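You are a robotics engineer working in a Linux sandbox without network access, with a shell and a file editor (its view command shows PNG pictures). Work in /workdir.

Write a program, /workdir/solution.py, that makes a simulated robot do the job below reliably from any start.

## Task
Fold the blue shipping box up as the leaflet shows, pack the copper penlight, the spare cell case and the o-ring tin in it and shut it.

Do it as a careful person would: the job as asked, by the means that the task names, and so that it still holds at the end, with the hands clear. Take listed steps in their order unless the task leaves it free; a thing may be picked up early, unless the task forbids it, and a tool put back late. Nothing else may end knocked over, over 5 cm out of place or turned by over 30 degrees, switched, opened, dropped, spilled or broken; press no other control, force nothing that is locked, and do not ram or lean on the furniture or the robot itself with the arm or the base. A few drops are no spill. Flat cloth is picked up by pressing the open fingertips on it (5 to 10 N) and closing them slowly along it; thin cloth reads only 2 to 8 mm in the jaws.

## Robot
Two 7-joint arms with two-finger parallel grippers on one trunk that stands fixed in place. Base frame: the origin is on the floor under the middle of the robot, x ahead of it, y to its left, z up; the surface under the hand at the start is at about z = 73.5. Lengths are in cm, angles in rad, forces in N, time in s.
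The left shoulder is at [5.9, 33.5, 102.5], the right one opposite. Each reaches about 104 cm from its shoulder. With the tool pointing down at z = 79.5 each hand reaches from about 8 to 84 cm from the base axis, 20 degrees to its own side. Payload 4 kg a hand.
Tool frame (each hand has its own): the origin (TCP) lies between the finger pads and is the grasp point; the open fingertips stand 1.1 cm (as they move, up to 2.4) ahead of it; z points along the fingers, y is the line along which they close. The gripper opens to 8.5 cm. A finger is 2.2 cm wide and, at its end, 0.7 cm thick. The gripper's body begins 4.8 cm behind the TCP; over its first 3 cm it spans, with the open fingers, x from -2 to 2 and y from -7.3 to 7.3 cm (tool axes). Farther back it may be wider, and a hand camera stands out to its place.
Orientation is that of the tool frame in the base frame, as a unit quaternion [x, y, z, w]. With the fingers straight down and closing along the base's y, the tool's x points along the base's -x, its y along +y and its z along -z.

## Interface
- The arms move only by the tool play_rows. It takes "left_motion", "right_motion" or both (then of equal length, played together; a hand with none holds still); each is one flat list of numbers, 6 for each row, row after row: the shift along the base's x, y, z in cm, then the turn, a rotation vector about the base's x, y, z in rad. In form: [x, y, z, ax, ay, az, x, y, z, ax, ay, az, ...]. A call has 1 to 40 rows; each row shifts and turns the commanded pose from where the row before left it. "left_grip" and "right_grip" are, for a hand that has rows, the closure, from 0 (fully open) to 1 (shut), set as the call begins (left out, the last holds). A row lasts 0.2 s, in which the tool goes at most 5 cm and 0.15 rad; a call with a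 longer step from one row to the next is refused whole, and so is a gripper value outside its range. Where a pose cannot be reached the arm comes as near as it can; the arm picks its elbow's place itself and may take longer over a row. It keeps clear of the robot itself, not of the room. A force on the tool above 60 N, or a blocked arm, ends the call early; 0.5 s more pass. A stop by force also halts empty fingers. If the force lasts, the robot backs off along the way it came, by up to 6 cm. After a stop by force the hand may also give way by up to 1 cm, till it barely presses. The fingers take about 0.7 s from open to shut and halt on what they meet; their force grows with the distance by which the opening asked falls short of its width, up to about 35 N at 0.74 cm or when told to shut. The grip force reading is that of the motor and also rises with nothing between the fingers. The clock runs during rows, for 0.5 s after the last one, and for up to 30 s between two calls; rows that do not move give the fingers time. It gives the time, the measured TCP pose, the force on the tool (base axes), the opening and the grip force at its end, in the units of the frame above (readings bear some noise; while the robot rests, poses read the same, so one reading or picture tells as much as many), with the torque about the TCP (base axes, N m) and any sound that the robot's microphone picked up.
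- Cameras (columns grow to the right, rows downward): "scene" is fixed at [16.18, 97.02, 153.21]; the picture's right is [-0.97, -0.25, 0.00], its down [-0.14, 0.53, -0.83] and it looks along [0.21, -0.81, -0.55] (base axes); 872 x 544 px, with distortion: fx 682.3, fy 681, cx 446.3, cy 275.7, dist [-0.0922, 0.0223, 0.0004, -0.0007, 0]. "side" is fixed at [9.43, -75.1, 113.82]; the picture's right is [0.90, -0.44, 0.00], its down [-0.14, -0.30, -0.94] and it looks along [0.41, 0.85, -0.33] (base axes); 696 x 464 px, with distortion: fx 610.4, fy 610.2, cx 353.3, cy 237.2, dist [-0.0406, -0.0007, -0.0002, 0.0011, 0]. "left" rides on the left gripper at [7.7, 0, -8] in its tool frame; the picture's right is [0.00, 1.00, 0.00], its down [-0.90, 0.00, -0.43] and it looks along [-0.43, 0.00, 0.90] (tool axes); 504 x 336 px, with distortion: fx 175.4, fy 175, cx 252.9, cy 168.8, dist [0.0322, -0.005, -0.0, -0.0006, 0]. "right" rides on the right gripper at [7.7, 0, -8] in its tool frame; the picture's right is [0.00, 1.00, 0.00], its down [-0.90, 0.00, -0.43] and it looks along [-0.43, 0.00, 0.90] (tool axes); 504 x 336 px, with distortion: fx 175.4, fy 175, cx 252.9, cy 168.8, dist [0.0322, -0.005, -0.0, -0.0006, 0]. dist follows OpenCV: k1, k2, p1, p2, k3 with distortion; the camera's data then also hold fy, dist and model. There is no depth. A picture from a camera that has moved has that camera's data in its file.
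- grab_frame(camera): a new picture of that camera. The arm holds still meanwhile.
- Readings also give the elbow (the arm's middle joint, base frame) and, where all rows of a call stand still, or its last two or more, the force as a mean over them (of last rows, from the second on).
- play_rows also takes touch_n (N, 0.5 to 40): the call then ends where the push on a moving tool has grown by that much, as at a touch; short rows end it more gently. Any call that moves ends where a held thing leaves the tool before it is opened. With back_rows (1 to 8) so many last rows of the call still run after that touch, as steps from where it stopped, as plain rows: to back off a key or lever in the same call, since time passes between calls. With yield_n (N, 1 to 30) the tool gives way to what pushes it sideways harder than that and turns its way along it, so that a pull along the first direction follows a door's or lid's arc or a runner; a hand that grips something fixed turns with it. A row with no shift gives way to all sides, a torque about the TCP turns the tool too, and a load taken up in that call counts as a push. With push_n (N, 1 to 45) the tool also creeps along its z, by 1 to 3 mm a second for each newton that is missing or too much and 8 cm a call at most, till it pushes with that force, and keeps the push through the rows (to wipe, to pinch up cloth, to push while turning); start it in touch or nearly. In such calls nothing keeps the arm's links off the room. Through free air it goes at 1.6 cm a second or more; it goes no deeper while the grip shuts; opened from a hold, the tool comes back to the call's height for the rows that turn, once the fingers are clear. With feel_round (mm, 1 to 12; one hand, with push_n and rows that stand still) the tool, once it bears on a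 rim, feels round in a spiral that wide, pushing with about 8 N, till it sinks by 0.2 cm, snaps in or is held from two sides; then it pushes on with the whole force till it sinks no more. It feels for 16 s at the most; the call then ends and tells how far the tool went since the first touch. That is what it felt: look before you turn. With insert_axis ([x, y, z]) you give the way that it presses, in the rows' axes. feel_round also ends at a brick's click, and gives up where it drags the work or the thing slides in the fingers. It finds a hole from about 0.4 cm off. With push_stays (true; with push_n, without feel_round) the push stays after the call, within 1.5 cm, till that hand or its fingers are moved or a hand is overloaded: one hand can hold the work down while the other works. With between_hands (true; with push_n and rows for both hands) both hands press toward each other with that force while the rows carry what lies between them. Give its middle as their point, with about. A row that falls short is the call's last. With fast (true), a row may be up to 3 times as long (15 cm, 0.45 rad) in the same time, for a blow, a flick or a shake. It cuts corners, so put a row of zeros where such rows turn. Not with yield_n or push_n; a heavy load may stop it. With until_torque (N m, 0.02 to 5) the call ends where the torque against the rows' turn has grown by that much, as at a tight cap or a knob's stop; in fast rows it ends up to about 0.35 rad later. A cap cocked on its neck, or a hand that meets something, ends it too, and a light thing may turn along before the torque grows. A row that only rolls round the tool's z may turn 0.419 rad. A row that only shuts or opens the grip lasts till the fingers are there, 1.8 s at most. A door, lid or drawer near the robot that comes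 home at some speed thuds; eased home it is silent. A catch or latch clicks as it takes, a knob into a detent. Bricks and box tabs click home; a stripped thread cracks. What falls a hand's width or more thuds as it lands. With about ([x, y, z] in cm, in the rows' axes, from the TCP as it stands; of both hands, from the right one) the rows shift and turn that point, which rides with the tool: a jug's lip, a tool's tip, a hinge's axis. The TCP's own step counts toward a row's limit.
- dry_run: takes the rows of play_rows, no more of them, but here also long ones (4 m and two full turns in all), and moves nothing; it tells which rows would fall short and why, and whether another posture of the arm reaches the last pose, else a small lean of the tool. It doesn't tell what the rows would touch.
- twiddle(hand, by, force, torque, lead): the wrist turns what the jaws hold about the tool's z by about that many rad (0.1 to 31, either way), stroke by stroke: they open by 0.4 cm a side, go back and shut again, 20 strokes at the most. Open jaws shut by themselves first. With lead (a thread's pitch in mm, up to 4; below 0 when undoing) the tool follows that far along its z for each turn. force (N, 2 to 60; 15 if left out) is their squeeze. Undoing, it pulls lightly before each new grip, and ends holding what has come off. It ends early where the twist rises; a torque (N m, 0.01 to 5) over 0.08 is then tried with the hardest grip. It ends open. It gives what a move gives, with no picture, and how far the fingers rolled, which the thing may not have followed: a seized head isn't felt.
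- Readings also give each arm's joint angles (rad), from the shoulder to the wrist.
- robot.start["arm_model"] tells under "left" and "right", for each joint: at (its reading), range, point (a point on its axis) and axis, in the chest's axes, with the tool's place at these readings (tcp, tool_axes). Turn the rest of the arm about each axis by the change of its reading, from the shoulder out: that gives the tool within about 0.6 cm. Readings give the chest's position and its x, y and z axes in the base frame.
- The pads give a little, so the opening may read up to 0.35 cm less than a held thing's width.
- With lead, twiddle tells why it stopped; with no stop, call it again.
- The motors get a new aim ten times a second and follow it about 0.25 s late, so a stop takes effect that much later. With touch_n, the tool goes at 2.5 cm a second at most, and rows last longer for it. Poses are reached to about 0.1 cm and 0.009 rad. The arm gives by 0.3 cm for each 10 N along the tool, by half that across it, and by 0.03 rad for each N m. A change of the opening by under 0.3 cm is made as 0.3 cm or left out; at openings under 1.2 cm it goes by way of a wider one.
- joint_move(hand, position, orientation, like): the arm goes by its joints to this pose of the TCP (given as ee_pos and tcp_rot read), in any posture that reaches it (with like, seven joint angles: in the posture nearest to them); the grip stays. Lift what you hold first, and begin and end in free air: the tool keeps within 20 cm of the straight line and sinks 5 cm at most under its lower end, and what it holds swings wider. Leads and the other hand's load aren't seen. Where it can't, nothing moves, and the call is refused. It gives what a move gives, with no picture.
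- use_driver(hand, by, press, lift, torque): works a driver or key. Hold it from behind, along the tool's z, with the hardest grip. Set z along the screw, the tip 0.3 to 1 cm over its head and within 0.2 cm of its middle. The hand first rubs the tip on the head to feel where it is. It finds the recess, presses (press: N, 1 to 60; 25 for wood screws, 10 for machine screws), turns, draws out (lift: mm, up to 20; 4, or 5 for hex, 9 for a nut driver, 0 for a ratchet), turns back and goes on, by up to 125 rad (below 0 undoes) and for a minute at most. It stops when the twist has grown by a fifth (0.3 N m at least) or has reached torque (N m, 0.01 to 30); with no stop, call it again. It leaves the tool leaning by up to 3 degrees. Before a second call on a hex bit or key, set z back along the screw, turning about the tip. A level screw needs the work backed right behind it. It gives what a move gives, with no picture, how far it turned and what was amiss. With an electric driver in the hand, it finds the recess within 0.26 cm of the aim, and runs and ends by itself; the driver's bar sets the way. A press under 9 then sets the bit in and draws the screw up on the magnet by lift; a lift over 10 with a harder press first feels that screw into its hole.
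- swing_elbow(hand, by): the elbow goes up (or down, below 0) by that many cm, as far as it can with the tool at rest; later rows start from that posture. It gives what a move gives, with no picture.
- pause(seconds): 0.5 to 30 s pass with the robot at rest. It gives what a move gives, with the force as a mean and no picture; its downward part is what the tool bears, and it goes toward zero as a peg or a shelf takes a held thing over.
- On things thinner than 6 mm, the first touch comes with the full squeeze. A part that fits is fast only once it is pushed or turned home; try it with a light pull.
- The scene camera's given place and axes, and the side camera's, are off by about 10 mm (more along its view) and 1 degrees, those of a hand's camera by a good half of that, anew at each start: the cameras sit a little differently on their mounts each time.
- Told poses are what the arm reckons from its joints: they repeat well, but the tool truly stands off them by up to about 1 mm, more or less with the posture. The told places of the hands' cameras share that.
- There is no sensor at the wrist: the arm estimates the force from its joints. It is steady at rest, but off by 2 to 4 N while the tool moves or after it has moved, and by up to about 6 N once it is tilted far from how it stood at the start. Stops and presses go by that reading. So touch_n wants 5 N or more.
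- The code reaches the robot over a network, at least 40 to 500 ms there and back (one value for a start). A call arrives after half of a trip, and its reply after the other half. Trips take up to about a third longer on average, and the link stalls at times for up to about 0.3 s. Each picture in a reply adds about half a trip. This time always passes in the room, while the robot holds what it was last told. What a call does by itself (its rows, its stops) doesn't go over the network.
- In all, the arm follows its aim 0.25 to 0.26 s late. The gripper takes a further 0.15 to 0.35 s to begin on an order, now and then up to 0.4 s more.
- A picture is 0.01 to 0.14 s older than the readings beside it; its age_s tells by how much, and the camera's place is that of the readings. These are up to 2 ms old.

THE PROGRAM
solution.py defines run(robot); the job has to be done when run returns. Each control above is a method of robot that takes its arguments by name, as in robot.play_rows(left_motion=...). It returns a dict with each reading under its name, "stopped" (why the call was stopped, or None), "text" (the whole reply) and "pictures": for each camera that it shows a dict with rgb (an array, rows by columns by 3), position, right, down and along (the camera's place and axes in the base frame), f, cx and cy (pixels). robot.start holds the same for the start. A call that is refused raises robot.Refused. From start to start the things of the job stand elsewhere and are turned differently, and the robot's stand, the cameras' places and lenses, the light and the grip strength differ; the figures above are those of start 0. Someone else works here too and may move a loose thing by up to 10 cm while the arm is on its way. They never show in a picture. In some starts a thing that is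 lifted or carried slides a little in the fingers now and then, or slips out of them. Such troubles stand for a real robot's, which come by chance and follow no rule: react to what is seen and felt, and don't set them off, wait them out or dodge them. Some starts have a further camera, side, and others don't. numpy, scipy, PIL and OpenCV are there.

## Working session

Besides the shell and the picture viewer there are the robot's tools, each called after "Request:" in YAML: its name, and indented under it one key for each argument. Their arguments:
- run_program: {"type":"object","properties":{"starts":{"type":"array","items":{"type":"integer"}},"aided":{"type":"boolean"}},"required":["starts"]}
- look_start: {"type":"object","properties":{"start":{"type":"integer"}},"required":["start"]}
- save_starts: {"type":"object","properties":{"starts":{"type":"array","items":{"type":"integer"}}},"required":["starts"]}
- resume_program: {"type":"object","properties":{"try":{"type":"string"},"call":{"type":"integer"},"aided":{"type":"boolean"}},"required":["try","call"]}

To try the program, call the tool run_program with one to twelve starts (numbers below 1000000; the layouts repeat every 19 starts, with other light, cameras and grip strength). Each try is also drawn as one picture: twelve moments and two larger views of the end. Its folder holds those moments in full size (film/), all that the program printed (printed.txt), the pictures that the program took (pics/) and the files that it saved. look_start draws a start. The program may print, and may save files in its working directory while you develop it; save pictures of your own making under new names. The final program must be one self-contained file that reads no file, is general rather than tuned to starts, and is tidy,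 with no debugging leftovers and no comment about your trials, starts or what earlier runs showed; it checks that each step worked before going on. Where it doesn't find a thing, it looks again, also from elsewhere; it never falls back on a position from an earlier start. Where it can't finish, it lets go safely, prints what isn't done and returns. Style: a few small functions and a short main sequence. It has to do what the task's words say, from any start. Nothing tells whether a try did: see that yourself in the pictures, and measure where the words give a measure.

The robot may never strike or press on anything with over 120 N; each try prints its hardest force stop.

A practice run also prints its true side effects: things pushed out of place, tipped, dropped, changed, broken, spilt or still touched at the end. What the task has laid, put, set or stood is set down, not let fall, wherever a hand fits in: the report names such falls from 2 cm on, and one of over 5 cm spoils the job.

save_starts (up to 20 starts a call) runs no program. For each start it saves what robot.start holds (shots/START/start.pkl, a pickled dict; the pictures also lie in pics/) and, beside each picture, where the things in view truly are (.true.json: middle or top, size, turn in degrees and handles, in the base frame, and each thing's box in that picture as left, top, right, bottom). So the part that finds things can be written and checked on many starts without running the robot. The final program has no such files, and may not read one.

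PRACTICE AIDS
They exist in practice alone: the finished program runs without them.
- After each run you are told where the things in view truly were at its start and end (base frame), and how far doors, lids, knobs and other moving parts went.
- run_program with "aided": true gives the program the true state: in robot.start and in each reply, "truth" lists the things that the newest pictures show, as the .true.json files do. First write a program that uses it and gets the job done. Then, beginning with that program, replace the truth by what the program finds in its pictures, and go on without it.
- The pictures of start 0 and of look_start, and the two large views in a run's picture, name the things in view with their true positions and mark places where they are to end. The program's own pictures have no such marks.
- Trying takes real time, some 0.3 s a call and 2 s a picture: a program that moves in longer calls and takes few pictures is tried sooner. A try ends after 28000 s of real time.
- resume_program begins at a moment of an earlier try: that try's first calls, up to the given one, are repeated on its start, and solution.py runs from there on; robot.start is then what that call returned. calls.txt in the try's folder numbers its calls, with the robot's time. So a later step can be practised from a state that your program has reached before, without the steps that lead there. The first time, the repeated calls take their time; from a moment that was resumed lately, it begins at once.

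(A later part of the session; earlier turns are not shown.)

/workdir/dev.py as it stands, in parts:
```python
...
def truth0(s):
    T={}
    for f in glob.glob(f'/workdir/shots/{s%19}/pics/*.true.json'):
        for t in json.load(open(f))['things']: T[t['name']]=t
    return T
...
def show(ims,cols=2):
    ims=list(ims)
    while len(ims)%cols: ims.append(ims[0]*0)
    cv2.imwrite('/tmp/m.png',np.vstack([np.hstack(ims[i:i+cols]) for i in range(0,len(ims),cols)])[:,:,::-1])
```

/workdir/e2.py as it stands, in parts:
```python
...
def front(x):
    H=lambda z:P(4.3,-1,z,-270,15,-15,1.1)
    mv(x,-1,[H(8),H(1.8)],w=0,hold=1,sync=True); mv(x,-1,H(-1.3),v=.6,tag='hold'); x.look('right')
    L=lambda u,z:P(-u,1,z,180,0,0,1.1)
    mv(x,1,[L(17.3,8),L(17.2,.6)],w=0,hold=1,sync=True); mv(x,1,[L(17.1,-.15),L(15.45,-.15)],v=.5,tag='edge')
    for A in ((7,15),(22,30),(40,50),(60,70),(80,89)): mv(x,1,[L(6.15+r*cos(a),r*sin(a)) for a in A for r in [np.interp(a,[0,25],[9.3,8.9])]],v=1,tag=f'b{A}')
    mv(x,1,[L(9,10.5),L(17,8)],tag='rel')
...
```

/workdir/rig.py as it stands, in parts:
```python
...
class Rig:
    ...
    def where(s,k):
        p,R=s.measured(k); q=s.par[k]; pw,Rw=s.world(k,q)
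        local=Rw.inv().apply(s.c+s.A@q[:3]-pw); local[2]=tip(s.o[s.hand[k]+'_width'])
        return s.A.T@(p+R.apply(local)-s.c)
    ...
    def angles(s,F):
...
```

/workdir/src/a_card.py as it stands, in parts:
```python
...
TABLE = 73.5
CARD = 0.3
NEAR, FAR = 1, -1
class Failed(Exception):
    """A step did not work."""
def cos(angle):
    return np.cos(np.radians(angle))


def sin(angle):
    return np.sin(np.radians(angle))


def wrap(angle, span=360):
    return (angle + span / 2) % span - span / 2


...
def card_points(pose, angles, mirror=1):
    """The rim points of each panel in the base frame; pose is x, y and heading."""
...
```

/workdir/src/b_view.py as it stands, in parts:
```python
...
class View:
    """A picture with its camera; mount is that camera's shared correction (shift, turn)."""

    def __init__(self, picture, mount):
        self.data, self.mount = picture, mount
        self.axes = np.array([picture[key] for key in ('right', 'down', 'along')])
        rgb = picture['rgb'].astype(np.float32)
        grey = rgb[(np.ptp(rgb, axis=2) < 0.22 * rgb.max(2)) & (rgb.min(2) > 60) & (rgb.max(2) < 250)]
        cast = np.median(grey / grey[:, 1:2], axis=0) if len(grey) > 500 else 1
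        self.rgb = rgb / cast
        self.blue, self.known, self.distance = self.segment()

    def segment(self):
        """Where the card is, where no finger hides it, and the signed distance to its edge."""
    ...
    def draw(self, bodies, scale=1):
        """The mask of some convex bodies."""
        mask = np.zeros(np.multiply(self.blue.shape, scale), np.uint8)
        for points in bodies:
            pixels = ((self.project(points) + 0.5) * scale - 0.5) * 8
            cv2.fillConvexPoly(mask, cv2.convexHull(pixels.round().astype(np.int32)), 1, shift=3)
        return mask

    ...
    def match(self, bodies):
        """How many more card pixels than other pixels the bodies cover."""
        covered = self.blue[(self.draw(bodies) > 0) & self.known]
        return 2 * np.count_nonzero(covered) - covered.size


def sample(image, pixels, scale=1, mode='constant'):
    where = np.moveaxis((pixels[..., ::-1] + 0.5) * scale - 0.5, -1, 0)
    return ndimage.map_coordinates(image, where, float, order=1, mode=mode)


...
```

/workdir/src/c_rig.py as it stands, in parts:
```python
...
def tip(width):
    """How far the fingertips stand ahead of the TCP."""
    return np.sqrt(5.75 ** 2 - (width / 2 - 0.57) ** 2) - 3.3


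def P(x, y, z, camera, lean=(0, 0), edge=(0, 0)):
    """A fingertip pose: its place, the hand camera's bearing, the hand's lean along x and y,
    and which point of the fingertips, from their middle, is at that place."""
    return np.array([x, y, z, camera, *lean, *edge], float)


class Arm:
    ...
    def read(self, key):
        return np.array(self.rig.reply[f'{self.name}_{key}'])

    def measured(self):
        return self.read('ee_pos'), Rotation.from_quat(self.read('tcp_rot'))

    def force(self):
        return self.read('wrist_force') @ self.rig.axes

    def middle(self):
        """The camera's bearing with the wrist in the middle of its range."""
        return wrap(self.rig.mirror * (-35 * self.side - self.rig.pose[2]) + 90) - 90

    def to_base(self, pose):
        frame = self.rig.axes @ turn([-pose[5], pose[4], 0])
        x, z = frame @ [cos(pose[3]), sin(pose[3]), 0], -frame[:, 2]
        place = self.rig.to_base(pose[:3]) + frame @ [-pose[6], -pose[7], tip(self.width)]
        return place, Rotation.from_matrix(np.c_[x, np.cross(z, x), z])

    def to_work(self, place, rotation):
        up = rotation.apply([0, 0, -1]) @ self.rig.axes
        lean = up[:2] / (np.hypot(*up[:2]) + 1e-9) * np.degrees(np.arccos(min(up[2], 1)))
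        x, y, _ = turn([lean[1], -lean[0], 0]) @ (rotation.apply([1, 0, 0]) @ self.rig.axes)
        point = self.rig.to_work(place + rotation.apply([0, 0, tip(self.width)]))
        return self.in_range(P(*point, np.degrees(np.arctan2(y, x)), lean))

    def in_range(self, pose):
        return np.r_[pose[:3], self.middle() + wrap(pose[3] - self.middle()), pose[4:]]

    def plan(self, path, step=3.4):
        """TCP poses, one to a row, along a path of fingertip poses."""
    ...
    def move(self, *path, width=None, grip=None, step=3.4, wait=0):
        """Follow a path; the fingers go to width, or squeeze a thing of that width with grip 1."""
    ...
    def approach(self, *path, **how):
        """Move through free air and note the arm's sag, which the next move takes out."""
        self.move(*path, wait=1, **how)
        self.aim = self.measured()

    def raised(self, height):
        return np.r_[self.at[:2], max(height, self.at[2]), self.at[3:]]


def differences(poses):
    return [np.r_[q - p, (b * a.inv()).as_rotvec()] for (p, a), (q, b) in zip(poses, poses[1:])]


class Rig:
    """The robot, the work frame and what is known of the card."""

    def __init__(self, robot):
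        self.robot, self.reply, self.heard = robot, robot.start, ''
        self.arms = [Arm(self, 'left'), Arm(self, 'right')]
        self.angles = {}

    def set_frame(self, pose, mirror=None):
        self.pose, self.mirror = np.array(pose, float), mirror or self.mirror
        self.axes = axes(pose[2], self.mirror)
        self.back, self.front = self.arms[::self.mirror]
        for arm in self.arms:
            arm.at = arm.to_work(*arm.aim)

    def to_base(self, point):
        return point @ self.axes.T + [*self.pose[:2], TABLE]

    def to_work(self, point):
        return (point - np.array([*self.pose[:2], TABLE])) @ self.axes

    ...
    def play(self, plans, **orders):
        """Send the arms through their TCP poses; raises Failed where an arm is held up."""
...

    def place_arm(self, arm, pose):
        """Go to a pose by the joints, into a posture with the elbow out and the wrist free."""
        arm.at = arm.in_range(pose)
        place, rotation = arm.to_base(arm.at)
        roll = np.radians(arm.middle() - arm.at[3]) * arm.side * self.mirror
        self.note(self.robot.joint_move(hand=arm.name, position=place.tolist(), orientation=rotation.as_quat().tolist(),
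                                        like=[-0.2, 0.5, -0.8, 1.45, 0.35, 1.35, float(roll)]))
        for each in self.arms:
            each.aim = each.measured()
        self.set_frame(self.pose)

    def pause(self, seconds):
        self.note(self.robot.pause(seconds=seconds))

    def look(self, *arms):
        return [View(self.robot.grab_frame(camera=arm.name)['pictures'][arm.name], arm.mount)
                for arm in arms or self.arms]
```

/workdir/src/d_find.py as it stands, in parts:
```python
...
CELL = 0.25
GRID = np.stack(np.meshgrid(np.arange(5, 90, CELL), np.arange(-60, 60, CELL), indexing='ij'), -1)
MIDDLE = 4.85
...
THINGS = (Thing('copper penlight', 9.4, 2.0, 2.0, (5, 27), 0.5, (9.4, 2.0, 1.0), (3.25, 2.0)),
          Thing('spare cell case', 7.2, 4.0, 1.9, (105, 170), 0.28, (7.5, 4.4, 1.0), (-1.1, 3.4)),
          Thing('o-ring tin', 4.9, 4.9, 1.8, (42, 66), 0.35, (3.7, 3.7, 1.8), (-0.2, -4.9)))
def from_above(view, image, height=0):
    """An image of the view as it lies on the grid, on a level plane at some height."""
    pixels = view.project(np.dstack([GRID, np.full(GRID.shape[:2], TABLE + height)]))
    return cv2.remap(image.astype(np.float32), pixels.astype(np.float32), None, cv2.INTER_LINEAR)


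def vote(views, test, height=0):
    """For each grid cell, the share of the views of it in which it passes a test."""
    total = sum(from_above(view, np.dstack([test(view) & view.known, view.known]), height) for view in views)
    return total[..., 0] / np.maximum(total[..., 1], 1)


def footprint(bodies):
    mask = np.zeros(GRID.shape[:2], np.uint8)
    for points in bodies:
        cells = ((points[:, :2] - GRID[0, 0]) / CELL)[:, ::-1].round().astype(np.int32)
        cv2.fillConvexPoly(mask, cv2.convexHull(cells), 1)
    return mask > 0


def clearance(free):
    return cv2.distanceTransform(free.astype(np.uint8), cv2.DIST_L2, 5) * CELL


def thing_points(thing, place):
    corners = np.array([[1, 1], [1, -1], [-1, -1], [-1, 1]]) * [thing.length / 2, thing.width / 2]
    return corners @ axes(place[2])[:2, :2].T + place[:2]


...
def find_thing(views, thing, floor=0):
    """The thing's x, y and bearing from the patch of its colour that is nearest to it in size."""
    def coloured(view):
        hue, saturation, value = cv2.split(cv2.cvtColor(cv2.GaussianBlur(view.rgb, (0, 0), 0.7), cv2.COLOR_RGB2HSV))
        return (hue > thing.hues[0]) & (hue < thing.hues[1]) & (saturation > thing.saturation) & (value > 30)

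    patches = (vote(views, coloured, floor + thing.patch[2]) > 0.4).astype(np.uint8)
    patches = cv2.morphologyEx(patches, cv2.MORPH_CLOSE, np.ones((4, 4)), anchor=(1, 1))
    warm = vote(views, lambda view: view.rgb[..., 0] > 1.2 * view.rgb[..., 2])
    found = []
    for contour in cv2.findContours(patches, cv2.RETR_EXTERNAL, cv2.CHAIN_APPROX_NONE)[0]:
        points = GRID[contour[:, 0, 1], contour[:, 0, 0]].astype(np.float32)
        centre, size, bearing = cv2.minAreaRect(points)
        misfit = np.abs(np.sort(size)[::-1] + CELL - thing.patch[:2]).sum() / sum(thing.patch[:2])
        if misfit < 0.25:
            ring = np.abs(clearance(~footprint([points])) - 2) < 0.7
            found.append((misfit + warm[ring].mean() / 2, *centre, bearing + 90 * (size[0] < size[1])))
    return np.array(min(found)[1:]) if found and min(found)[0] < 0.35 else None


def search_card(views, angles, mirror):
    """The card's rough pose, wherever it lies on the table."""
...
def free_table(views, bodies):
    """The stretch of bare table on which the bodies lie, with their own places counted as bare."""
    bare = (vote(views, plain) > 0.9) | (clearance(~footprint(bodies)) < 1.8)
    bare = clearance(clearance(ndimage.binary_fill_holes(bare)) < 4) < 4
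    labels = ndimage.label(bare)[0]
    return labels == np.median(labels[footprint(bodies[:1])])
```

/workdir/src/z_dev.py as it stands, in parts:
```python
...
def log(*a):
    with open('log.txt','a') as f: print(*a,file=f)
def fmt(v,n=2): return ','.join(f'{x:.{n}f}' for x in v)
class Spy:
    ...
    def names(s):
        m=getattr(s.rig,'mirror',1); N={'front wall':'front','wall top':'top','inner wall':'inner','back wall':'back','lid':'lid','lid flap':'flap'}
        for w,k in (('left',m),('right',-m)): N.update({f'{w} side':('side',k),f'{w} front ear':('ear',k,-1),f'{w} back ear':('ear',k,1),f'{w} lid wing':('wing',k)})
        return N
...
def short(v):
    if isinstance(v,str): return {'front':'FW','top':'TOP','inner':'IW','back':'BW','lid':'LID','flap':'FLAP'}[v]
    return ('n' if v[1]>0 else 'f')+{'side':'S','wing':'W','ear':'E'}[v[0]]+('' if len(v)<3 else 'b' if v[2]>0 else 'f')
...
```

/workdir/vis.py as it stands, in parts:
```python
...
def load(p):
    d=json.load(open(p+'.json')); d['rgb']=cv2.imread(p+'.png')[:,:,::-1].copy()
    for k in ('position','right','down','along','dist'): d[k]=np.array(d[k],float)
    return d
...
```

View /tmp/m.png

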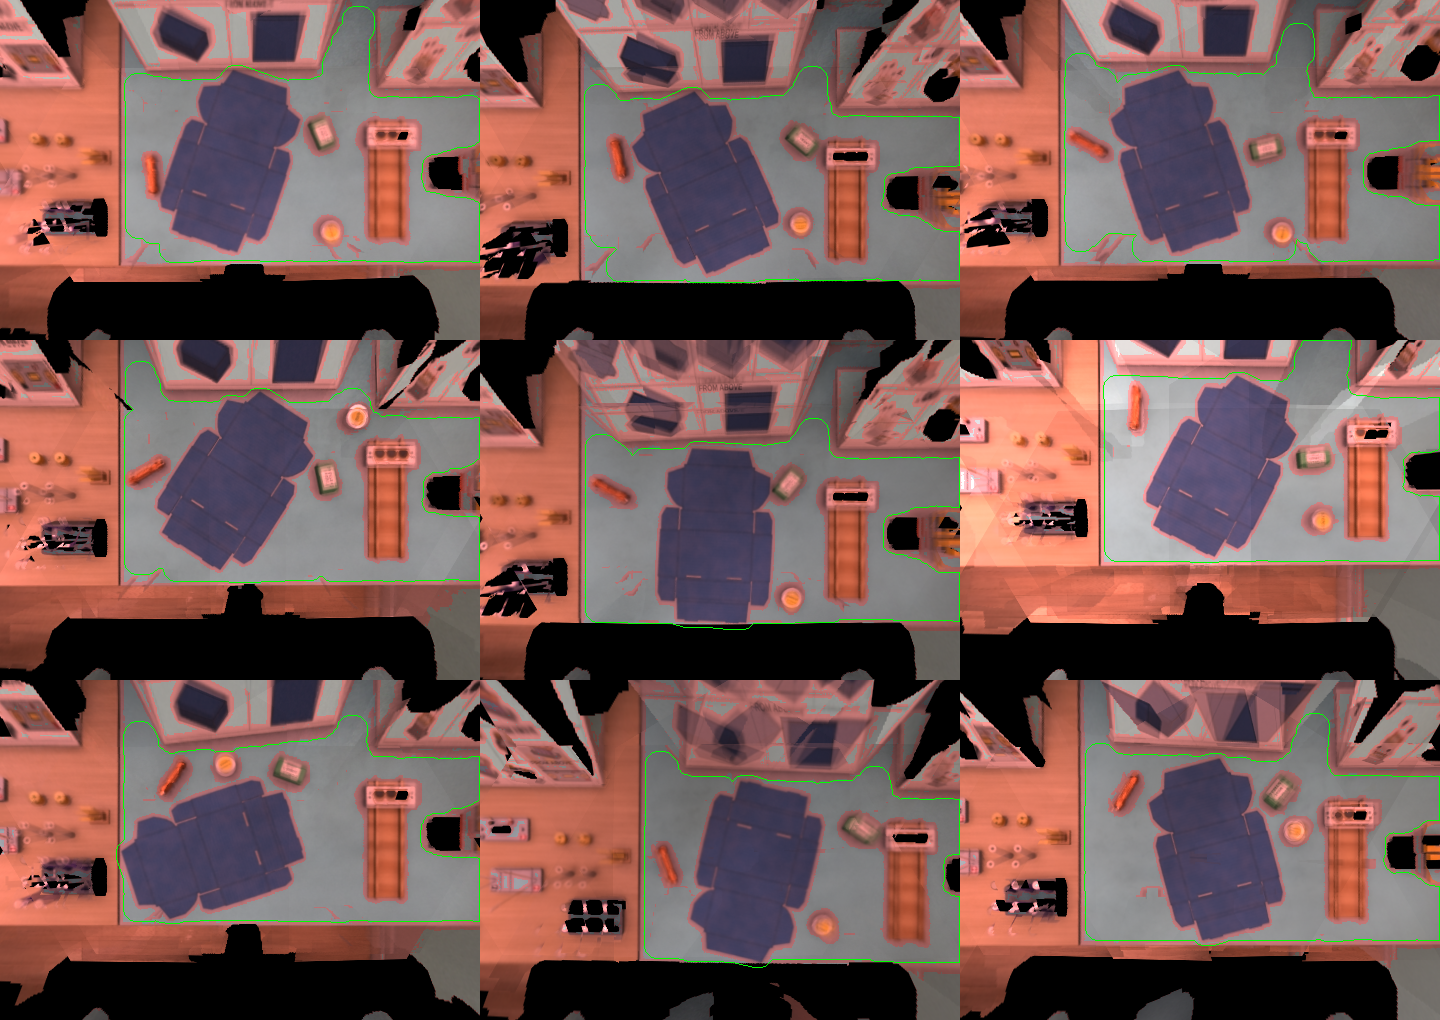

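```bash
cd /workdir && python3 - <<'EOF'
def sub(f,a,b):
    s=open(f).read(); assert a in s,(f,a); open(f,'w').write(s.replace(a,b))
sub('src/b_view.py',"def __init__(self, picture, mount):","def __init__(self, picture, mount, hands=()):")
sub('src/b_view.py',"        self.blue, self.known, self.distance = self.segment()\n","        self.blue, self.known, self.distance = self.segment()\n        self.known &= self.draw(hands) == 0\n")
sub('src/d_find.py','''        return (hue > thing.hues[0]) & (hue < thing.hues[1]) & (saturation > thing.saturation) & (value > 30)

    patches = (vote(views, coloured, floor + thing.patch[2]) > 0.4).astype(np.uint8)
    patches = cv2.morphologyEx(patches, cv2.MORPH_CLOSE, np.ones((4, 4)), anchor=(1, 1))
''','''        mask = (hue > thing.hues[0]) & (hue < thing.hues[1]) & (saturation > thing.saturation) & (value > 30)
        mask = cv2.morphologyEx((mask & view.known).astype(np.uint8), cv2.MORPH_CLOSE, np.ones((5, 5)))
        for contour in contours(mask):
            if cv2.contourArea(contour) < 20000:
                cv2.fillConvexPoly(mask, cv2.convexHull(contour), 1)
        return mask > 0

''')
sub('src/d_find.py',"in cv2.findContours(patches, cv2.RETR_EXTERNAL, cv2.CHAIN_APPROX_NONE)[0]:","in contours(vote(views, coloured, floor + thing.patch[2]) > 0.45):")
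sub('src/d_find.py',"def thing_points(","def contours(mask):\n    return cv2.findContours(mask.astype(np.uint8), cv2.RETR_EXTERNAL, cv2.CHAIN_APPROX_NONE)[0]\n\n\ndef thing_points(")
sub('src/d_find.py',"    bare = clearance(clearance(ndimage.binary_fill_holes(bare)) < 4) < 4\n","    specks = ndimage.label(~bare)[0]\n    bare |= np.bincount(specks.ravel())[specks] * CELL ** 2 < 4\n    bare = clearance(clearance(bare) < 4) < 4\n")
sub('src/c_rig.py','''    def raised(self, height):
        return np.r_[self.at[:2], max(height, self.at[2]), self.at[3:]]
''','''    def raised(self, height):
        return np.r_[self.at[:2], max(height, self.at[2]), self.at[3:]]

    def route(self, goal, height):
        """A path that rolls the wrist where it stands and comes down on the goal from a height."""
        up = self.raised(height)
        roll = [P(*up[:3], up[3]), P(*up[:3], goal[3])] if abs(self.in_range(goal)[3] - up[3]) > 40 else [up]
        return [*roll, np.r_[goal[:2], height, goal[3:]], goal]

    def fingers(self):
        """Blocks round the two fingers."""
        (place, rotation), half = self.measured(), self.read('width') / 2
        return [place + rotation.apply([(x, side * (half + y), tip(2 * half) + z) for x in (-1.6, 1.6)
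                                        for y in (-0.5, 1.6) for z in (0.4, -4)]) for side in (1, -1)]
''')
sub('src/c_rig.py',"['pictures'][arm.name], arm.mount)","['pictures'][arm.name], arm.mount, arm.fingers())")
sub('src/c_rig.py',"        self.angles = {}\n","        self.angles, self.places, self.free = {}, {}, None\n")
sub('src/c_rig.py','''    def place_arm(''','''    def move(self, paths, **orders):
        self.play({arm: arm.plan(path) for arm, path in paths.items()}, **orders)

    def card(self, pose=None, changes=()):
        return card_points(self.pose if pose is None else pose, {**self.angles, **dict(changes)}, self.mirror)

    def place_arm(''')
EOF
cat > src/e_steps.py <<'EOF'


# ---------------------------------------------------------------- looking

def survey(rig):
    """Find the blank, true up both hand cameras on its outline, and map the things and the free table."""
    for y in (-3, 15, -20):
        rig.set_frame((46, y, 90), 1)
        for arm in rig.arms:
            rig.place_arm(arm, P(arm.side * 17, 6, 29, 90))
        views = rig.look()
        for x, y, z, roll in ((17, 0, 19, 90), (14, -8, 29, 180)):
            rig.move({arm: arm.route(P(arm.side * x, y, z, 90 + arm.side * roll), z) for arm in rig.arms})
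            views += rig.look()

        def shape(values):
            rig.arms[0].mount[:], rig.arms[1].mount[:] = values[3:9], values[9:]
            return card_points(values[:3], {})

        values, met = fit_outline(views, shape, np.r_[search_card(views, {}, 1), [0] * 12], [10, 10, 30] + [1] * 12)
        if met > 0.8:
            bodies = shape(values)
            rig.set_frame(values[:3], 1 if sin(values[2]) > 0 else -1)
            rig.places = {thing: find_thing(views, thing) for thing in THINGS}
            bodies += [thing_points(thing, place) for thing, place in rig.places.items() if place is not None]
            rig.free = free_table(views, bodies)
            return
    raise Failed('the flat box was not found')


def stand_back(rig):
    """Lift both hands to where their cameras overlook the card."""
    rig.move({arm: [arm.raised(12), P(x, 0, 20, arm.at[3])] for arm, x in ((rig.front, -11), (rig.back, 18))})


def locate(rig, views, names=()):
    """Fit the card's pose and the named folds; tells whether its outline was met."""
    start = [*rig.pose, *(rig.angles[name] for name in names)]
    values, met = fit_outline(views, lambda v: rig.card(v[:3], zip(names, v[3:])), start, [3, 3, 9] + [8] * len(names))
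    if met > 0.7:
        rig.set_frame(values[:3])
        rig.angles.update(zip(names, values[3:]))
    return met > 0.7


def inspect(rig, expected=()):
    """Stand back and measure the card, trying all angles for the folds just worked on."""
    stand_back(rig)
    views = rig.look()
    rig.angles.update(expected)
    for _ in range(2):
        for name, angle in dict(expected).items():
            rig.angles[name] = max(range(0, 121, 5), key=lambda trial: sum(
                view.match(rig.card(changes={name: trial})) for view in views) - abs(trial - angle))
        if locate(rig, views, list(rig.angles)):
            return views
        rig.set_frame(search_card(views, rig.angles, rig.mirror))
    raise Failed('the box does not look as it should')


def attempt(rig, what, step, expected=(), good=lambda: True):
    """Do a step and look at the outcome, up to three times."""
    for _ in range(3):
        try:
            step()
        except Failed as trouble:
            print(f'{what}: {trouble}')
            inspect(rig, expected)
            continue
        inspect(rig, expected)
        if good():
            return
        print(f'{what}: not yet')
    raise Failed(f'could not {what}')


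# ---------------------------------------------------------------- the things

def overlook(rig, arm, spot, height):
    """Bring the open hand's camera over a place on the table and look."""
    x, y, _ = rig.to_work(np.r_[spot[:2], 0])
    arm.approach(*arm.route(P(x, y + 3, height, -90), height), width=8.5)
    return rig.look(arm)


def seek(rig, thing):
    """Look for a thing all over the table."""
    for y in (12, -12):
        for x in (42, 58, 28):
            stand_back(rig)
            arm, other = rig.arms[::int(np.sign(y))]
            make_room(rig, other, (x, y))
            place = find_thing(overlook(rig, arm, (x, y), 28), thing)
            if place is not None:
                return place
    raise Failed(f'the {thing.name} was not found')


def make_room(rig, arm, spot):
    """Keep an idle hand well to its own side of a place."""
    outward = 1 if arm is rig.back else -1
    x = rig.to_work(np.r_[spot[:2], 0])[0] + 27 * outward
    if (x - arm.at[0]) * outward > 0:
        arm.move(arm.raised(20), P(x, 0, max(20, arm.at[2]), arm.at[3]))


def grasp_pose(rig, arm, thing, place):
    """A grip across the thing's middle, with fingers and camera away from what stands near."""
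    others = [thing_points(*item) for item in rig.places.items() if item[0] is not thing and item[1] is not None]
    free = rig.free & ~footprint(others)
    room = clearance(free) - clearance(~free)
    x, y, _ = rig.to_work(np.r_[place[:2], 0])

    def cost(pose):
        tcp, rotation = arm.to_base(pose)
        probes = tcp + rotation.apply([(0, 4, 0), (0, -4, 0), (0, 6.5, 0), (0, -6.5, 0), (9, 0, 0)])
        crowding = np.maximum(2 - sample(room, (probes[:, 1::-1] - GRID[0, 0, ::-1]) / CELL), 0).sum()
        twist = abs(wrap(pose[3] - arm.middle()))
        return crowding + twist / 60 + 100 * (twist > 150)

    along = rig.mirror * (place[2] - rig.pose[2])
    turns = range(0, 360, 15 if thing.length == thing.width else 180)
    return min((P(x, y, GRIP_HEIGHT, along + extra) for extra in turns), key=cost)


def holds(arm, thing):
    return abs(arm.read('width') - thing.width) < 0.8


def pick_up(rig, thing):
    """Come over a thing till it is seen under the hand, and take it; gives the arm."""
    for _ in range(8):
        if rig.places[thing] is None:
            rig.places[thing] = seek(rig, thing)
        place = rig.places[thing]
        arm, other = rig.arms[::1 if place[1] > -2 else -1]
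        make_room(rig, other, place)
        pose = grasp_pose(rig, arm, thing, place)
        height = 12 if np.hypot(*(pose - arm.at)[:2]) < 3 else 20
        arm.approach(*arm.route(P(*pose[:2], 9, pose[3]), height), width=min(thing.width + 2.2, 8.5))
        seen = rig.places[thing] = find_thing(rig.look(arm), thing)
        if seen is None or np.hypot(*(seen - place)[:2]) > 2:
            continue
        pose = grasp_pose(rig, arm, thing, seen)
        pose[3] = arm.at[3] + (wrap(pose[3] - arm.at[3], 180) if thing.length > thing.width else 0)
        arm.move(P(*pose[:2], 3.5, pose[3]), pose, step=1.8)
        arm.move(width=thing.width, grip=1, wait=4)
        arm.move(arm.raised(GRIP_HEIGHT + 1.5))
        if holds(arm, thing):
            return arm
        let_go(arm, thing.width + 2.2)
    raise Failed(f'the {thing.name} could not be picked up')


def let_go(arm, width):
    arm.move(width=width, wait=4)
    arm.move(arm.raised(12))


def carry(arm, thing, path, floor=0):
    """Take the held thing along a path and set it down at its end; tells whether it came along."""
    for pose in path:
        arm.move(*arm.route(pose, pose[2])[:-1])
        if not holds(arm, thing):
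            arm.move(arm.raised(12))
            return False
    arm.aim = arm.measured()
    arm.move(P(*pose[:2], floor + GRIP_HEIGHT + 1, pose[3]), step=1.5)
    arm.move(P(*pose[:2], floor + GRIP_HEIGHT - 0.15, pose[3]), step=0.5)
    let_go(arm, float(arm.read('width')) + 0.9)
    return True


# ---------------------------------------------------------------- laying the blank out

def sideways_path(rig):
    """The blank's poses on its way to lie across the robot's front, amid the free table."""
    sweepable = rig.free | (np.cumsum(rig.free, axis=0) == 0) & rig.free.any(0)
    score = (10 * np.minimum(clearance(sweepable), 24) + 5 * np.minimum(clearance(rig.free), 16.5)
             + ndimage.distance_transform_edt(sweepable, (1.5 * CELL, CELL)) - 0.3 * np.abs(GRID[..., 0] - 44))
    start = np.r_[rig.to_base(np.array([MIDDLE, 0, 0]))[:2], rig.pose[2]]
    centred = np.r_[GRID.reshape(-1, 2)[np.where(rig.free, score, 0).argmax()], start[2]]
    turned = centred + [0, 0, wrap(90 * rig.mirror - start[2])]
    path = np.vstack([np.linspace(a, b, int(np.linalg.norm((b - a) / [1.2, 1.2, 4.5])) + 2)[1:]
                      for a, b in ((start, centred), (centred, turned))])
    return path - MIDDLE * np.c_[cos(path[:, 2]), sin(path[:, 2]), 0 * path[:, 2]]


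def clear_area(rig, area):
    """Set down elsewhere each thing that lies in an area."""
    for _ in range(9):
        for thing in THINGS:
            if rig.places[thing] is None:
                rig.places[thing] = seek(rig, thing)
        prints = {thing: footprint([thing_points(thing, place)]) for thing, place in rig.places.items()}
        thing = next((thing for thing in THINGS if (prints[thing] & area).any()), None)
        if thing is None:
            return
        arm = pick_up(rig, thing)
        others = np.any([mask for other, mask in prints.items() if other is not thing], axis=0)
        room = clearance(rig.free & ~area & (clearance(~others) > 2))
        far = np.linalg.norm(GRID - [5.9, 33.5 * arm.side], axis=2) > 66
        score = np.minimum(room, thing.length / 2 + 2.5) - 0.03 * np.linalg.norm(GRID - rig.places[thing][:2], axis=2)
        spot = GRID.reshape(-1, 2)[(score - 9 * far).argmax()]
        make_room(rig, rig.arms[arm is rig.arms[0]], spot)
        rig.places[thing][:2] = spot
        pose = grasp_pose(rig, arm, thing._replace(length=thing.width), rig.places[thing])
        carry(arm, thing, [P(*pose[:2], GRIP_HEIGHT + 3, pose[3])])
        rig.places[thing] = find_thing(rig.look(arm), thing)
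    raise Failed('the things could not be moved out of the way')


def lay_out(rig):
    """Slide the blank round under both hands till each hand has one end of it before it."""
    path = sideways_path(rig)
    swept = footprint([points for pose in [rig.pose, *path] for points in rig.card(pose)])
    clear_area(rig, (clearance(~swept) < 1) | (clearance(~footprint(rig.card(path[-1]))) < 4))
    rig.move({arm: [arm.raised(20), P(*arm.raised(20)[:3], -90)] for arm in rig.arms})
    inspect(rig)
    spots = {rig.front: MIDDLE - 10, rig.back: MIDDLE + 10}
    for arm, x in spots.items():
        arm.approach(P(x, 0, 1.2, -90), width=0)
    rig.move({arm: [P(x, 0, z, -90) for z in (0.6, 0.2, -0.1)] for arm, x in spots.items()})
    plans = {arm: [] for arm in spots}
    for pose in sideways_path(rig):
        rig.set_frame(pose)
        for arm, x in spots.items():
            plans[arm].append(arm.to_base(P(x, 0, -0.1, -90)))
    rig.play(plans)
    rig.set_frame(rig.pose)


# ---------------------------------------------------------------- folding

def hold(arm, x, y, camera, lean, top=CARD, depth=1.5):
    """Press the card down with the shut fingers, leaning away from the other hand."""
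    def pose(z):
        return P(x, y, z, camera, lean, (FINGER * cos(camera), FINGER * sin(camera)))

    arm.approach(*arm.route(pose(top + 1.2), 10), width=0)
    arm.move(pose(top - depth), step=0.7)
    if arm.force()[2] < 10:
        raise Failed('the holding hand found nothing to press on')


class Hinge:
    """Poses of a shut hand whose fingers' narrow side faces a crease from outside."""

    def __init__(self, x, y, bearing):
        self.point, self.bearing = np.array([x, y]), bearing
        self.outward = np.array([cos(bearing), sin(bearing)])

    def at(self, out, z, lean=0):
        return P(*self.point + out * self.outward, z, self.bearing, lean * self.outward, -FINGER * self.outward)

    def arc(self, angle, radius, lean=0):
        return self.at(radius * cos(angle), radius * sin(angle), lean)

    def against(self, angle, radius, lean=0):
        """Touching the outer face of the panel as it stands at an angle."""
        return self.at(radius * cos(angle) + CARD / 2 * sin(angle), 0.2 + radius * sin(angle) - CARD / 2 * cos(angle), lean)


def hover(rig, arm, pose):
    """Come over the place of work and check the held card's place from there."""
    arm.approach(*arm.route(pose, 10), width=0)
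    before = rig.pose
    if not locate(rig, rig.look(arm)) or np.hypot(*(rig.pose - before)[:2]) > 1.5:
        raise Failed('the box has moved')


def lift_edge(rig, arm, hinge, length):
    """Press on a flat panel's edge, so that friction takes it up along its arc."""
    hover(rig, arm, hinge.at(length + 1, 10))
    arm.approach(hinge.at(length + 0.9, 0.6))
    arm.move(hinge.at(length + 0.8, -0.15), hinge.at(length - 0.85, -0.15), step=0.5)
    arm.move(*[hinge.arc(angle, length - 0.9) for angle in range(10, 61, 10)])


def crease(rig, arm, hinge, length, over, seconds=3, lean=0):
    """Lift a panel and bend it well past its angle, since it springs back."""
    def pose(angle):
        return hinge.against(angle, length - 1.2, np.interp(angle, (60, 120), (0, lean)))

    lift_edge(rig, arm, hinge, length)
    arm.move(*map(pose, np.linspace(75, over, 7)))
    rig.pause(seconds)
    arm.move(*map(pose, np.linspace(over - 20, 60, 5)), hinge.at(length - 1, length))


def fold_side(rig, s):
    arm, holder = (rig.back, rig.front)[::s]
    hold(holder, 0, -3 * s, -90 * s, (0, -20 * s))
    crease(rig, arm, Hinge(0, 9.15 * s, 90 * s), 4.85, 135, 6)


def fold_ear(rig, s, e):
    arm, holder = (rig.back, rig.front)[::e]

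    def pose(angle, radius, z):
        along, inward = radius * cos(angle), radius * sin(angle)
        corner = (-0.8 * e * sin(angle), -FINGER * s * np.clip(2 * cos(angle), -1, 1))
        return P(e * (5.83 + along), s * (9.5 - inward), z, 90 * s, (0, 8 * s), corner)

    hold(holder, -9 * e, 0, 90 + 90 * e, (-15 * e, 0), depth=1.1)
    hover(rig, arm, pose(-30, 5.6, 10))
    arm.approach(pose(-30, 5.6, 0.9))
    arm.move(pose(0, 4.6, 0.9), pose(25, 4.5, 0.9), pose(50, 4.3, 1.2), pose(75, 4.2, 1.8), pose(100, 4.2, 1.8), step=1.2)
    arm.move(pose(125, 4.2, 1.6), pose(145, 4.2, 1.3), pose(160, 4.2, 1.3), step=1.2)
    rig.pause(1.5)
    arm.move(pose(130, 4.2, 1.8), pose(100, 4.2, 2), pose(60, 4.2, 2), step=1.5)


def crease_inner_wall(rig):
    hold(rig.back, -7.7, 0, 0, (28, 0))
    crease(rig, rig.front, Hinge(-10.95, 0, 180), 5.35, 132, 5, lean=20)


def raise_front_wall(rig):
    """Stand the front wall up in the half open fingers and roll the inner wall over the ears."""
    arm, hinge = rig.front, Hinge(-6.15, 0, 180)

    def fork(x, z, width, lean=-42):
        return P(x, -2.5, z, -90, (lean, -10), (-width / 2, 0))

    hold(rig.back, 4.3, 1, 90, (15, 15))
    lift_edge(rig, arm, hinge, 5.0)
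    arm.move(hinge.against(75, 3.6), hinge.against(85, 3.6), hinge.against(60, 3.8), hinge.at(6, 4), hinge.at(9, 10))
    arm.approach(*arm.route(fork(-14, 3, 1.5), 10), fork(-12, 2, 1.5), width=1.5)
    arm.move(*[fork(-6.15 - 5 * cos(angle) - np.interp(angle, (36, 80), (1, 0)), 5 * sin(angle) - 0.95, 1.5)
               for angle in (36, 50, 60, 70, 80, 86)], step=0.8)
    for width in (3, 4.4):
        arm.move(fork(-6.9, 3.8, width), width=width, step=0.3, wait=2)
    arm.move(fork(-6.5, 3.8, 4.4), step=0.3)
    arm.move(*[fork(-6.4, z, 4.4, lean) for z, lean in ((2.8, -40), (2, -37), (1.5, -30), (1.5, -20))], step=0.4)
    for width, lean in ((3.2, -12), (2, -5)):
        arm.move(fork(-6.4, 1.3, width, lean), width=width, step=0.5, wait=2)
    lock_tabs(rig)


def lock_tabs(rig):
    """Pinch the double wall and press on its top till the tabs click into the floor."""
    def press(z):
        return P(-5.5, 4, z, 90, (0, 12), (0, FINGER))

    rig.front.move(P(-5.8, -2.5, 1.5, -90, (0, -10)), width=0.8, step=0.5, wait=4)
    rig.back.approach(rig.back.raised(9), press(9), press(6.5), width=0)
    for z in (4.2, 3.7, 3.3):
        rig.back.move(press(z), step=0.3)
        if 'click' in rig.heard:
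            break
    rig.back.move(press(9))
    if 'click' in rig.heard:
        rig.front.move(P(-10.8, -2.5, 1.5, -90, (0, -10)), step=1.2)
        rig.set_frame([*rig.to_base(np.array([-5, 0, 0]))[:2], rig.pose[2]])
    rig.front.move(width=3, wait=3)


def fold_wing(rig, s):
    arm, holder = (rig.front, rig.back)[::s]
    hold(holder, 17, -2 * s, -90 * s, (0, -20 * s))
    crease(rig, arm, Hinge(17.8, 8.68 * s, 90 * s), 4.1, 165)


def fold_flap(rig):
    make_room(rig, rig.back, rig.to_base(np.array([5, 0, 0])))
    hold(rig.front, 14, 0, 180, (-20, 0))
    crease(rig, rig.back, Hinge(22.27, 0, 0), 4.05, 150)


def steady(rig):
    hold(rig.front, -7.6, 0, 180, (-25, 0), top=4.45, depth=1.1)


def raise_back_wall(rig):
    """Lift the lid by its end, reach under it and push the back wall upright."""
    arm, lid, wall = rig.back, Hinge(10.95, 0, 0), Hinge(6.3, 0, 0)
    steady(rig)
    hover(rig, arm, lid.at(14, 10))
    arm.approach(lid.at(13.5, 0.6))
    arm.move(lid.at(12.35, -0.1), lid.at(10.45, -0.1), step=0.5)
    arm.move(*[lid.arc(angle, 10.4) for angle in (5, 12, 20, 30, 40)], lid.arc(50, 10.6), lid.arc(60, 10.7), step=1.2)
    arm.move(lid.arc(50, 11.5), lid.arc(30, 13), lid.arc(15, 11, 45), step=2)
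    arm.move(*[lid.arc(angle, 8.8, 45) for angle in (18, 30, 45, 55, 66)], lid.arc(62, 2, 45), step=1.2)
    arm.move(*[wall.arc(*stage) for stage in ((30, 4.9, 45), (45, 4.5, 45), (60, 4.2, 40), (75, 4, 35), (92, 3.8, 30))], step=0.8)
    rig.pause(3)
    arm.move(wall.at(5.7, 3, 45), wall.at(13.7, 6, 45), wall.at(14, 10), step=1.5)


def pack(rig, thing):
    """Set a thing down on its place in the box, going round the open lid."""
    arm = pick_up(rig, thing)
    make_room(rig, rig.arms[arm is rig.arms[0]], rig.pose)
    height, (x, y), side = GRIP_HEIGHT + 6.4, arm.at[:2], np.sign(arm.at[1])
    detour = [P(x, side * max(abs(y), 20), height, arm.at[3]), P(2, side * 20, height, arm.at[3])] if x > 7 else []
    if not carry(arm, thing, [*detour, P(*thing.slot, height, -90)], CARD):
        raise Failed('it slipped')
    rig.places[thing] = find_thing(overlook(rig, arm, rig.pose, 14), thing, CARD)
    arm.move(arm.raised(20))


def packed(rig, thing):
    place = rig.places[thing]
    if place is None:
        return False
    corners = rig.to_work(np.c_[thing_points(thing, place), np.zeros(4)])
    return (np.abs(corners[:, :2]) < (5.5, 8.8)).all()


def shut(rig):
    """Swing the lid over, tuck its flap in behind the front wall and press it home."""
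    def lid(wall, angle):
        slope = wall + angle
        x = 6.15 + 4.8 * cos(wall) + 9.8 * cos(slope) + CARD / 2 * sin(slope)
        z = CARD / 2 + 4.8 * sin(wall) + 9.8 * sin(slope) - CARD / 2 * cos(slope)
        return Hinge(0, 0, 0).at(x, z, np.interp(slope, (60, 110), (35, 20)))

    def flap(x, z):
        return Hinge(0, 0, 180).at(-x, z, 30)

    steady(rig)
    hover(rig, rig.back, Hinge(0, 0, 0).at(21, 12))
    rig.back.approach(lid(30, 18))
    rig.back.move(*[lid(*stage) for stage in ((45, 25), (60, 35), (80, 40), (86, 50), (86, 60), (86, 68))], step=1.2)
    rig.front.move(flap(-5.8, 5.7), flap(-7.5, 5.9), flap(-7.3, 7.2), flap(-6, 6.9), flap(-4.35, 6.3), step=0.7)
    rig.back.move(lid(87, 73), step=0.6)
    rig.front.move(flap(-4.8, 6.1), step=0.6)
    rig.back.move(lid(88, 80), step=0.6)
    rig.front.move(flap(-9, 6.2), step=1)
    rig.back.move(lid(90, 85), lid(90, 90), lid(90, 94), step=0.5)
    rig.pause(2)


def fold_up(rig):
    def fold(what, step, name, rest, least):
        attempt(rig, what, step, {name: rest}, lambda: rig.angles[name] > least)

    for s in (NEAR, FAR):
        fold('fold a side up', lambda: fold_side(rig, s), ('side', s), 76, 66)
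    for e in (-1, 1):
        for s in (NEAR, FAR):
            fold('fold an ear in', lambda: fold_ear(rig, s, e), ('ear', s, e), 82, 60)
    attempt(rig, 'crease the inner wall', lambda: crease_inner_wall(rig), {'inner': 60, 'top': 14}, lambda: rig.angles['inner'] + rig.angles['top'] > 55)
    attempt(rig, 'lock the front wall', lambda: raise_front_wall(rig), {'front': 90, 'top': 78, 'inner': 102}, lambda: 'click' in rig.heard)
    for s in (NEAR, FAR):
        fold('fold a lid wing', lambda: fold_wing(rig, s), ('wing', s), 91, 84)
    fold('fold the lid flap', lambda: fold_flap(rig), 'flap', 79, 68)
    attempt(rig, 'raise the back wall', lambda: raise_back_wall(rig), {'back': 44, 'lid': 24}, lambda: rig.angles['back'] > 30)


def run(robot):
    rig = Rig(robot)
    survey(rig)
    attempt(rig, 'lay the blank out', lambda: lay_out(rig), good=lambda: abs(wrap(rig.pose[2] - 90, 180)) < 8)
    fold_up(rig)
    for thing in THINGS:
        attempt(rig, f'pack the {thing.name}', lambda: pack(rig, thing), good=lambda: packed(rig, thing))
    attempt(rig, 'shut the lid', lambda: shut(rig), {'back': 88, 'lid': 92}, lambda: rig.angles['back'] + rig.angles['lid'] > 174)
EOF
sed -i 's/^CARD = 0.3$/CARD = 0.3\nFINGER = 1.1\nGRIP_HEIGHT = 0.6/' src/a_card.py
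cat >> src/z_dev.py <<'EOF'
_fit=fit_outline
def fit_outline(*a):
    v,q=_fit(*a); log('   fit',fmt(v[:3]),fmt(v[3:],2 if len(a[0])>2 else 0),f'met {q:.2f}'); return v,q
_find=find_thing
def find_thing(views,thing,*a):
    p=_find(views,thing,*a); t=SPY[0].T.get(thing.name,{}); log('   find',thing.name,None if p is None else fmt(p),'true',t.get('centre'),t.get('yaw',0)+90,t.get('tilt')); return p
_locate=locate
def locate(rig,views,names=()):
    ok=_locate(rig,views,names); s=rig.robot; N={v:k for k,v in s.names().items()}; b=s.T.get('box')
    if b: log('   err',fmt(rig.to_work(np.array(b['centre']))[:2]),f"{wrap(b['yaw']+90-rig.pose[2]):.1f}",*[f"{short(n)} {rig.angles[n]:.0f}/{s.T.get(N[n],{}).get('now',-1):.0f}" for n in names])
    return ok
SPY=[]
def print(*a): log('PRINT',*a)
def dev(main):
    def wrapped(robot):
        SPY[:]=[Spy(robot)]
        try: main(SPY[0])
        except Exception: log(traceback.format_exc()[-900:])
    return wrapped
EOF
cat > t4.py <<'EOF'
from dev import *
import pickle
ims=[]
class R: start=pickle.load(open('shots/0/start.pkl','rb'))
for d in sys.argv[1:]:
    s=int(d.split('start')[1]); T=truth0(s); b=T['blue shipping box']; pose=np.array([*b['centre'][:2],b['yaw']+90])
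    mounts={'left':np.zeros(6),'right':np.zeros(6)}
    V=[View(load(f[:-4]),mounts[f.split('_')[-1][:-4]],fingers(load(f[:-4]),8.5)) for f in [f for f in sorted(glob.glob(f'{d}/pics/*.png')) if '000_' not in f][:6]]
    def shape(v):
        mounts['left'][:]=v[3:9]; mounts['right'][:]=v[9:]; return card_points(v[:3],{})
    v,q=fit_outline(V,shape,np.r_[search_card(V,{},1),np.zeros(12)],np.r_[10,10,30,[1,1,1,1,1,1]*2]); B=shape(v)
    line=f'{s} {wrap(v[:3]-pose)} q{q:.2f}'
    for th in THINGS:
        p=find_thing(V,th); tt=T[th.name]
        line+=f' | {None if p is None else wrap(p-[*tt["centre"][:2],tt["yaw"]+90],180)}'
        if p is not None: B.append(thing_points(th,p))
    rig=Rig(R); rig.set_frame(v[:3],1 if sin(v[2])>0 else -1); rig.free=free=free_table(V,B)
    path=sideways_path(rig); print(line,path[-1])
    swept = footprint([points for pose in [rig.pose, *path] for points in rig.card(pose)])
    area=(clearance(~swept) < 1) | (clearance(~footprint(rig.card(path[-1]))) < 4)
    tot=sum(from_above(w,np.dstack([w.rgb*w.known[...,None],w.known])) for w in V); im=tot[...,:3]/np.maximum(tot[...,3:],1)
    room=clearance(free&~area); im[room>3.5]*=[1.3,1.3,.7]; im[room>5]*=[1,.6,.6]
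    im=np.clip(im,0,255).astype(np.uint8)
    for m,c in ((free,(0,255,0)),(area,(255,0,0)),(footprint(rig.card(path[-1])),(255,255,255))): cv2.drawContours(im,cv2.findContours(m.astype(np.uint8),cv2.RETR_LIST,cv2.CHAIN_APPROX_NONE)[0],-1,c,1)
    ims.append(im[::-1,::-1][20:-20,60:-50])
show(ims,4)
EOF
cat >> dev.py <<'EOF'
def fingers(pic,w):
    C=np.array([pic[k] for k in ('right','down','along')]).T
    Rt=C@np.array([[0,1,0],[-.903,0,-.43],[-.43,0,.903]]); place=pic['position']-Rt@[7.7,0,-8]; half=w/2
    return [place+np.array([(x, side * (half + y), tip(2 * half) + z) for x in (-1.6, 1.6) for y in (-0.5, 1.6) for z in (0.4, -4)])@Rt.T for side in (1,-1)]
def sub(f,a,b):
    f='/workdir/src/'+[x for x in os.listdir('/workdir/src') if x.startswith(f+'_')][0]; s=open(f).read(); assert s.count(a)==1,(f,a,s.count(a)); open(f,'w').write(s.replace(a,b))
EOF
python3 t4.py runs/033_start{0,1,6,8,10,15} runs/034*
```

```text
0 [ 0.02 -0.21  0.08] q0.99 | [ 0.01 -0.14 -1.03] | [-0.11 -0.1   0.2 ] | [  0.05  -0.33 -18.  ] [ 44.    3.6 270. ]
1 [-0.03 -0.04 -0.08] q1.00 | [-0.05 -0.05 -0.69] | [-0.11 -0.15  0.4 ] | [ 0.03 -0.2  -4.  ] [41.   -0.85 90.  ]
6 [ 0.04 -0.01  0.23] q1.00 | [-0.17  0.24 -0.04] | [-0.08  0.06 -1.54] | [ 0.05 -0.15 16.  ] [ 45.5   4.1 270. ]
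8 [ 0.07 -0.12  0.06] q0.99 | [0.15 0.12 1.43] | [ 0.22  0.81 19.2 ] | [ -0.08  -0.08 -67.  ] [ 37.75   8.6  270.  ]
10 [ 0.06 -0.08 -0.2 ] q1.00 | [0.23 0.08 0.19] | [ 0.02 -0.06 -1.19] | [  0.03  -0.1  -85.  ] [ 50.75  -1.15 270.  ]
15 [0.01 0.2  0.06] q0.99 | [-0.02  0.17 -0.99] | [0.05 0.03 1.57] | [  0.08   0.05 -31.  ] [46.   -5.35 90.  ]
22 [-0.04 -0.05 -0.33] q0.99 | [ 0.08  0.03 -0.44] | [-0.38 -0.4   0.31] | [-0.12 -0.03 69.  ] [ 41.25 -15.1   90.  ]
24 [ 0.12 -0.1  -0.19] q0.99 | [ 0.16 -0.03 -0.33] | [ 0.17 -0.09  0.34] | [ 0.11 -0.06 59.  ] [ 49.  -13.6  90. ]
```

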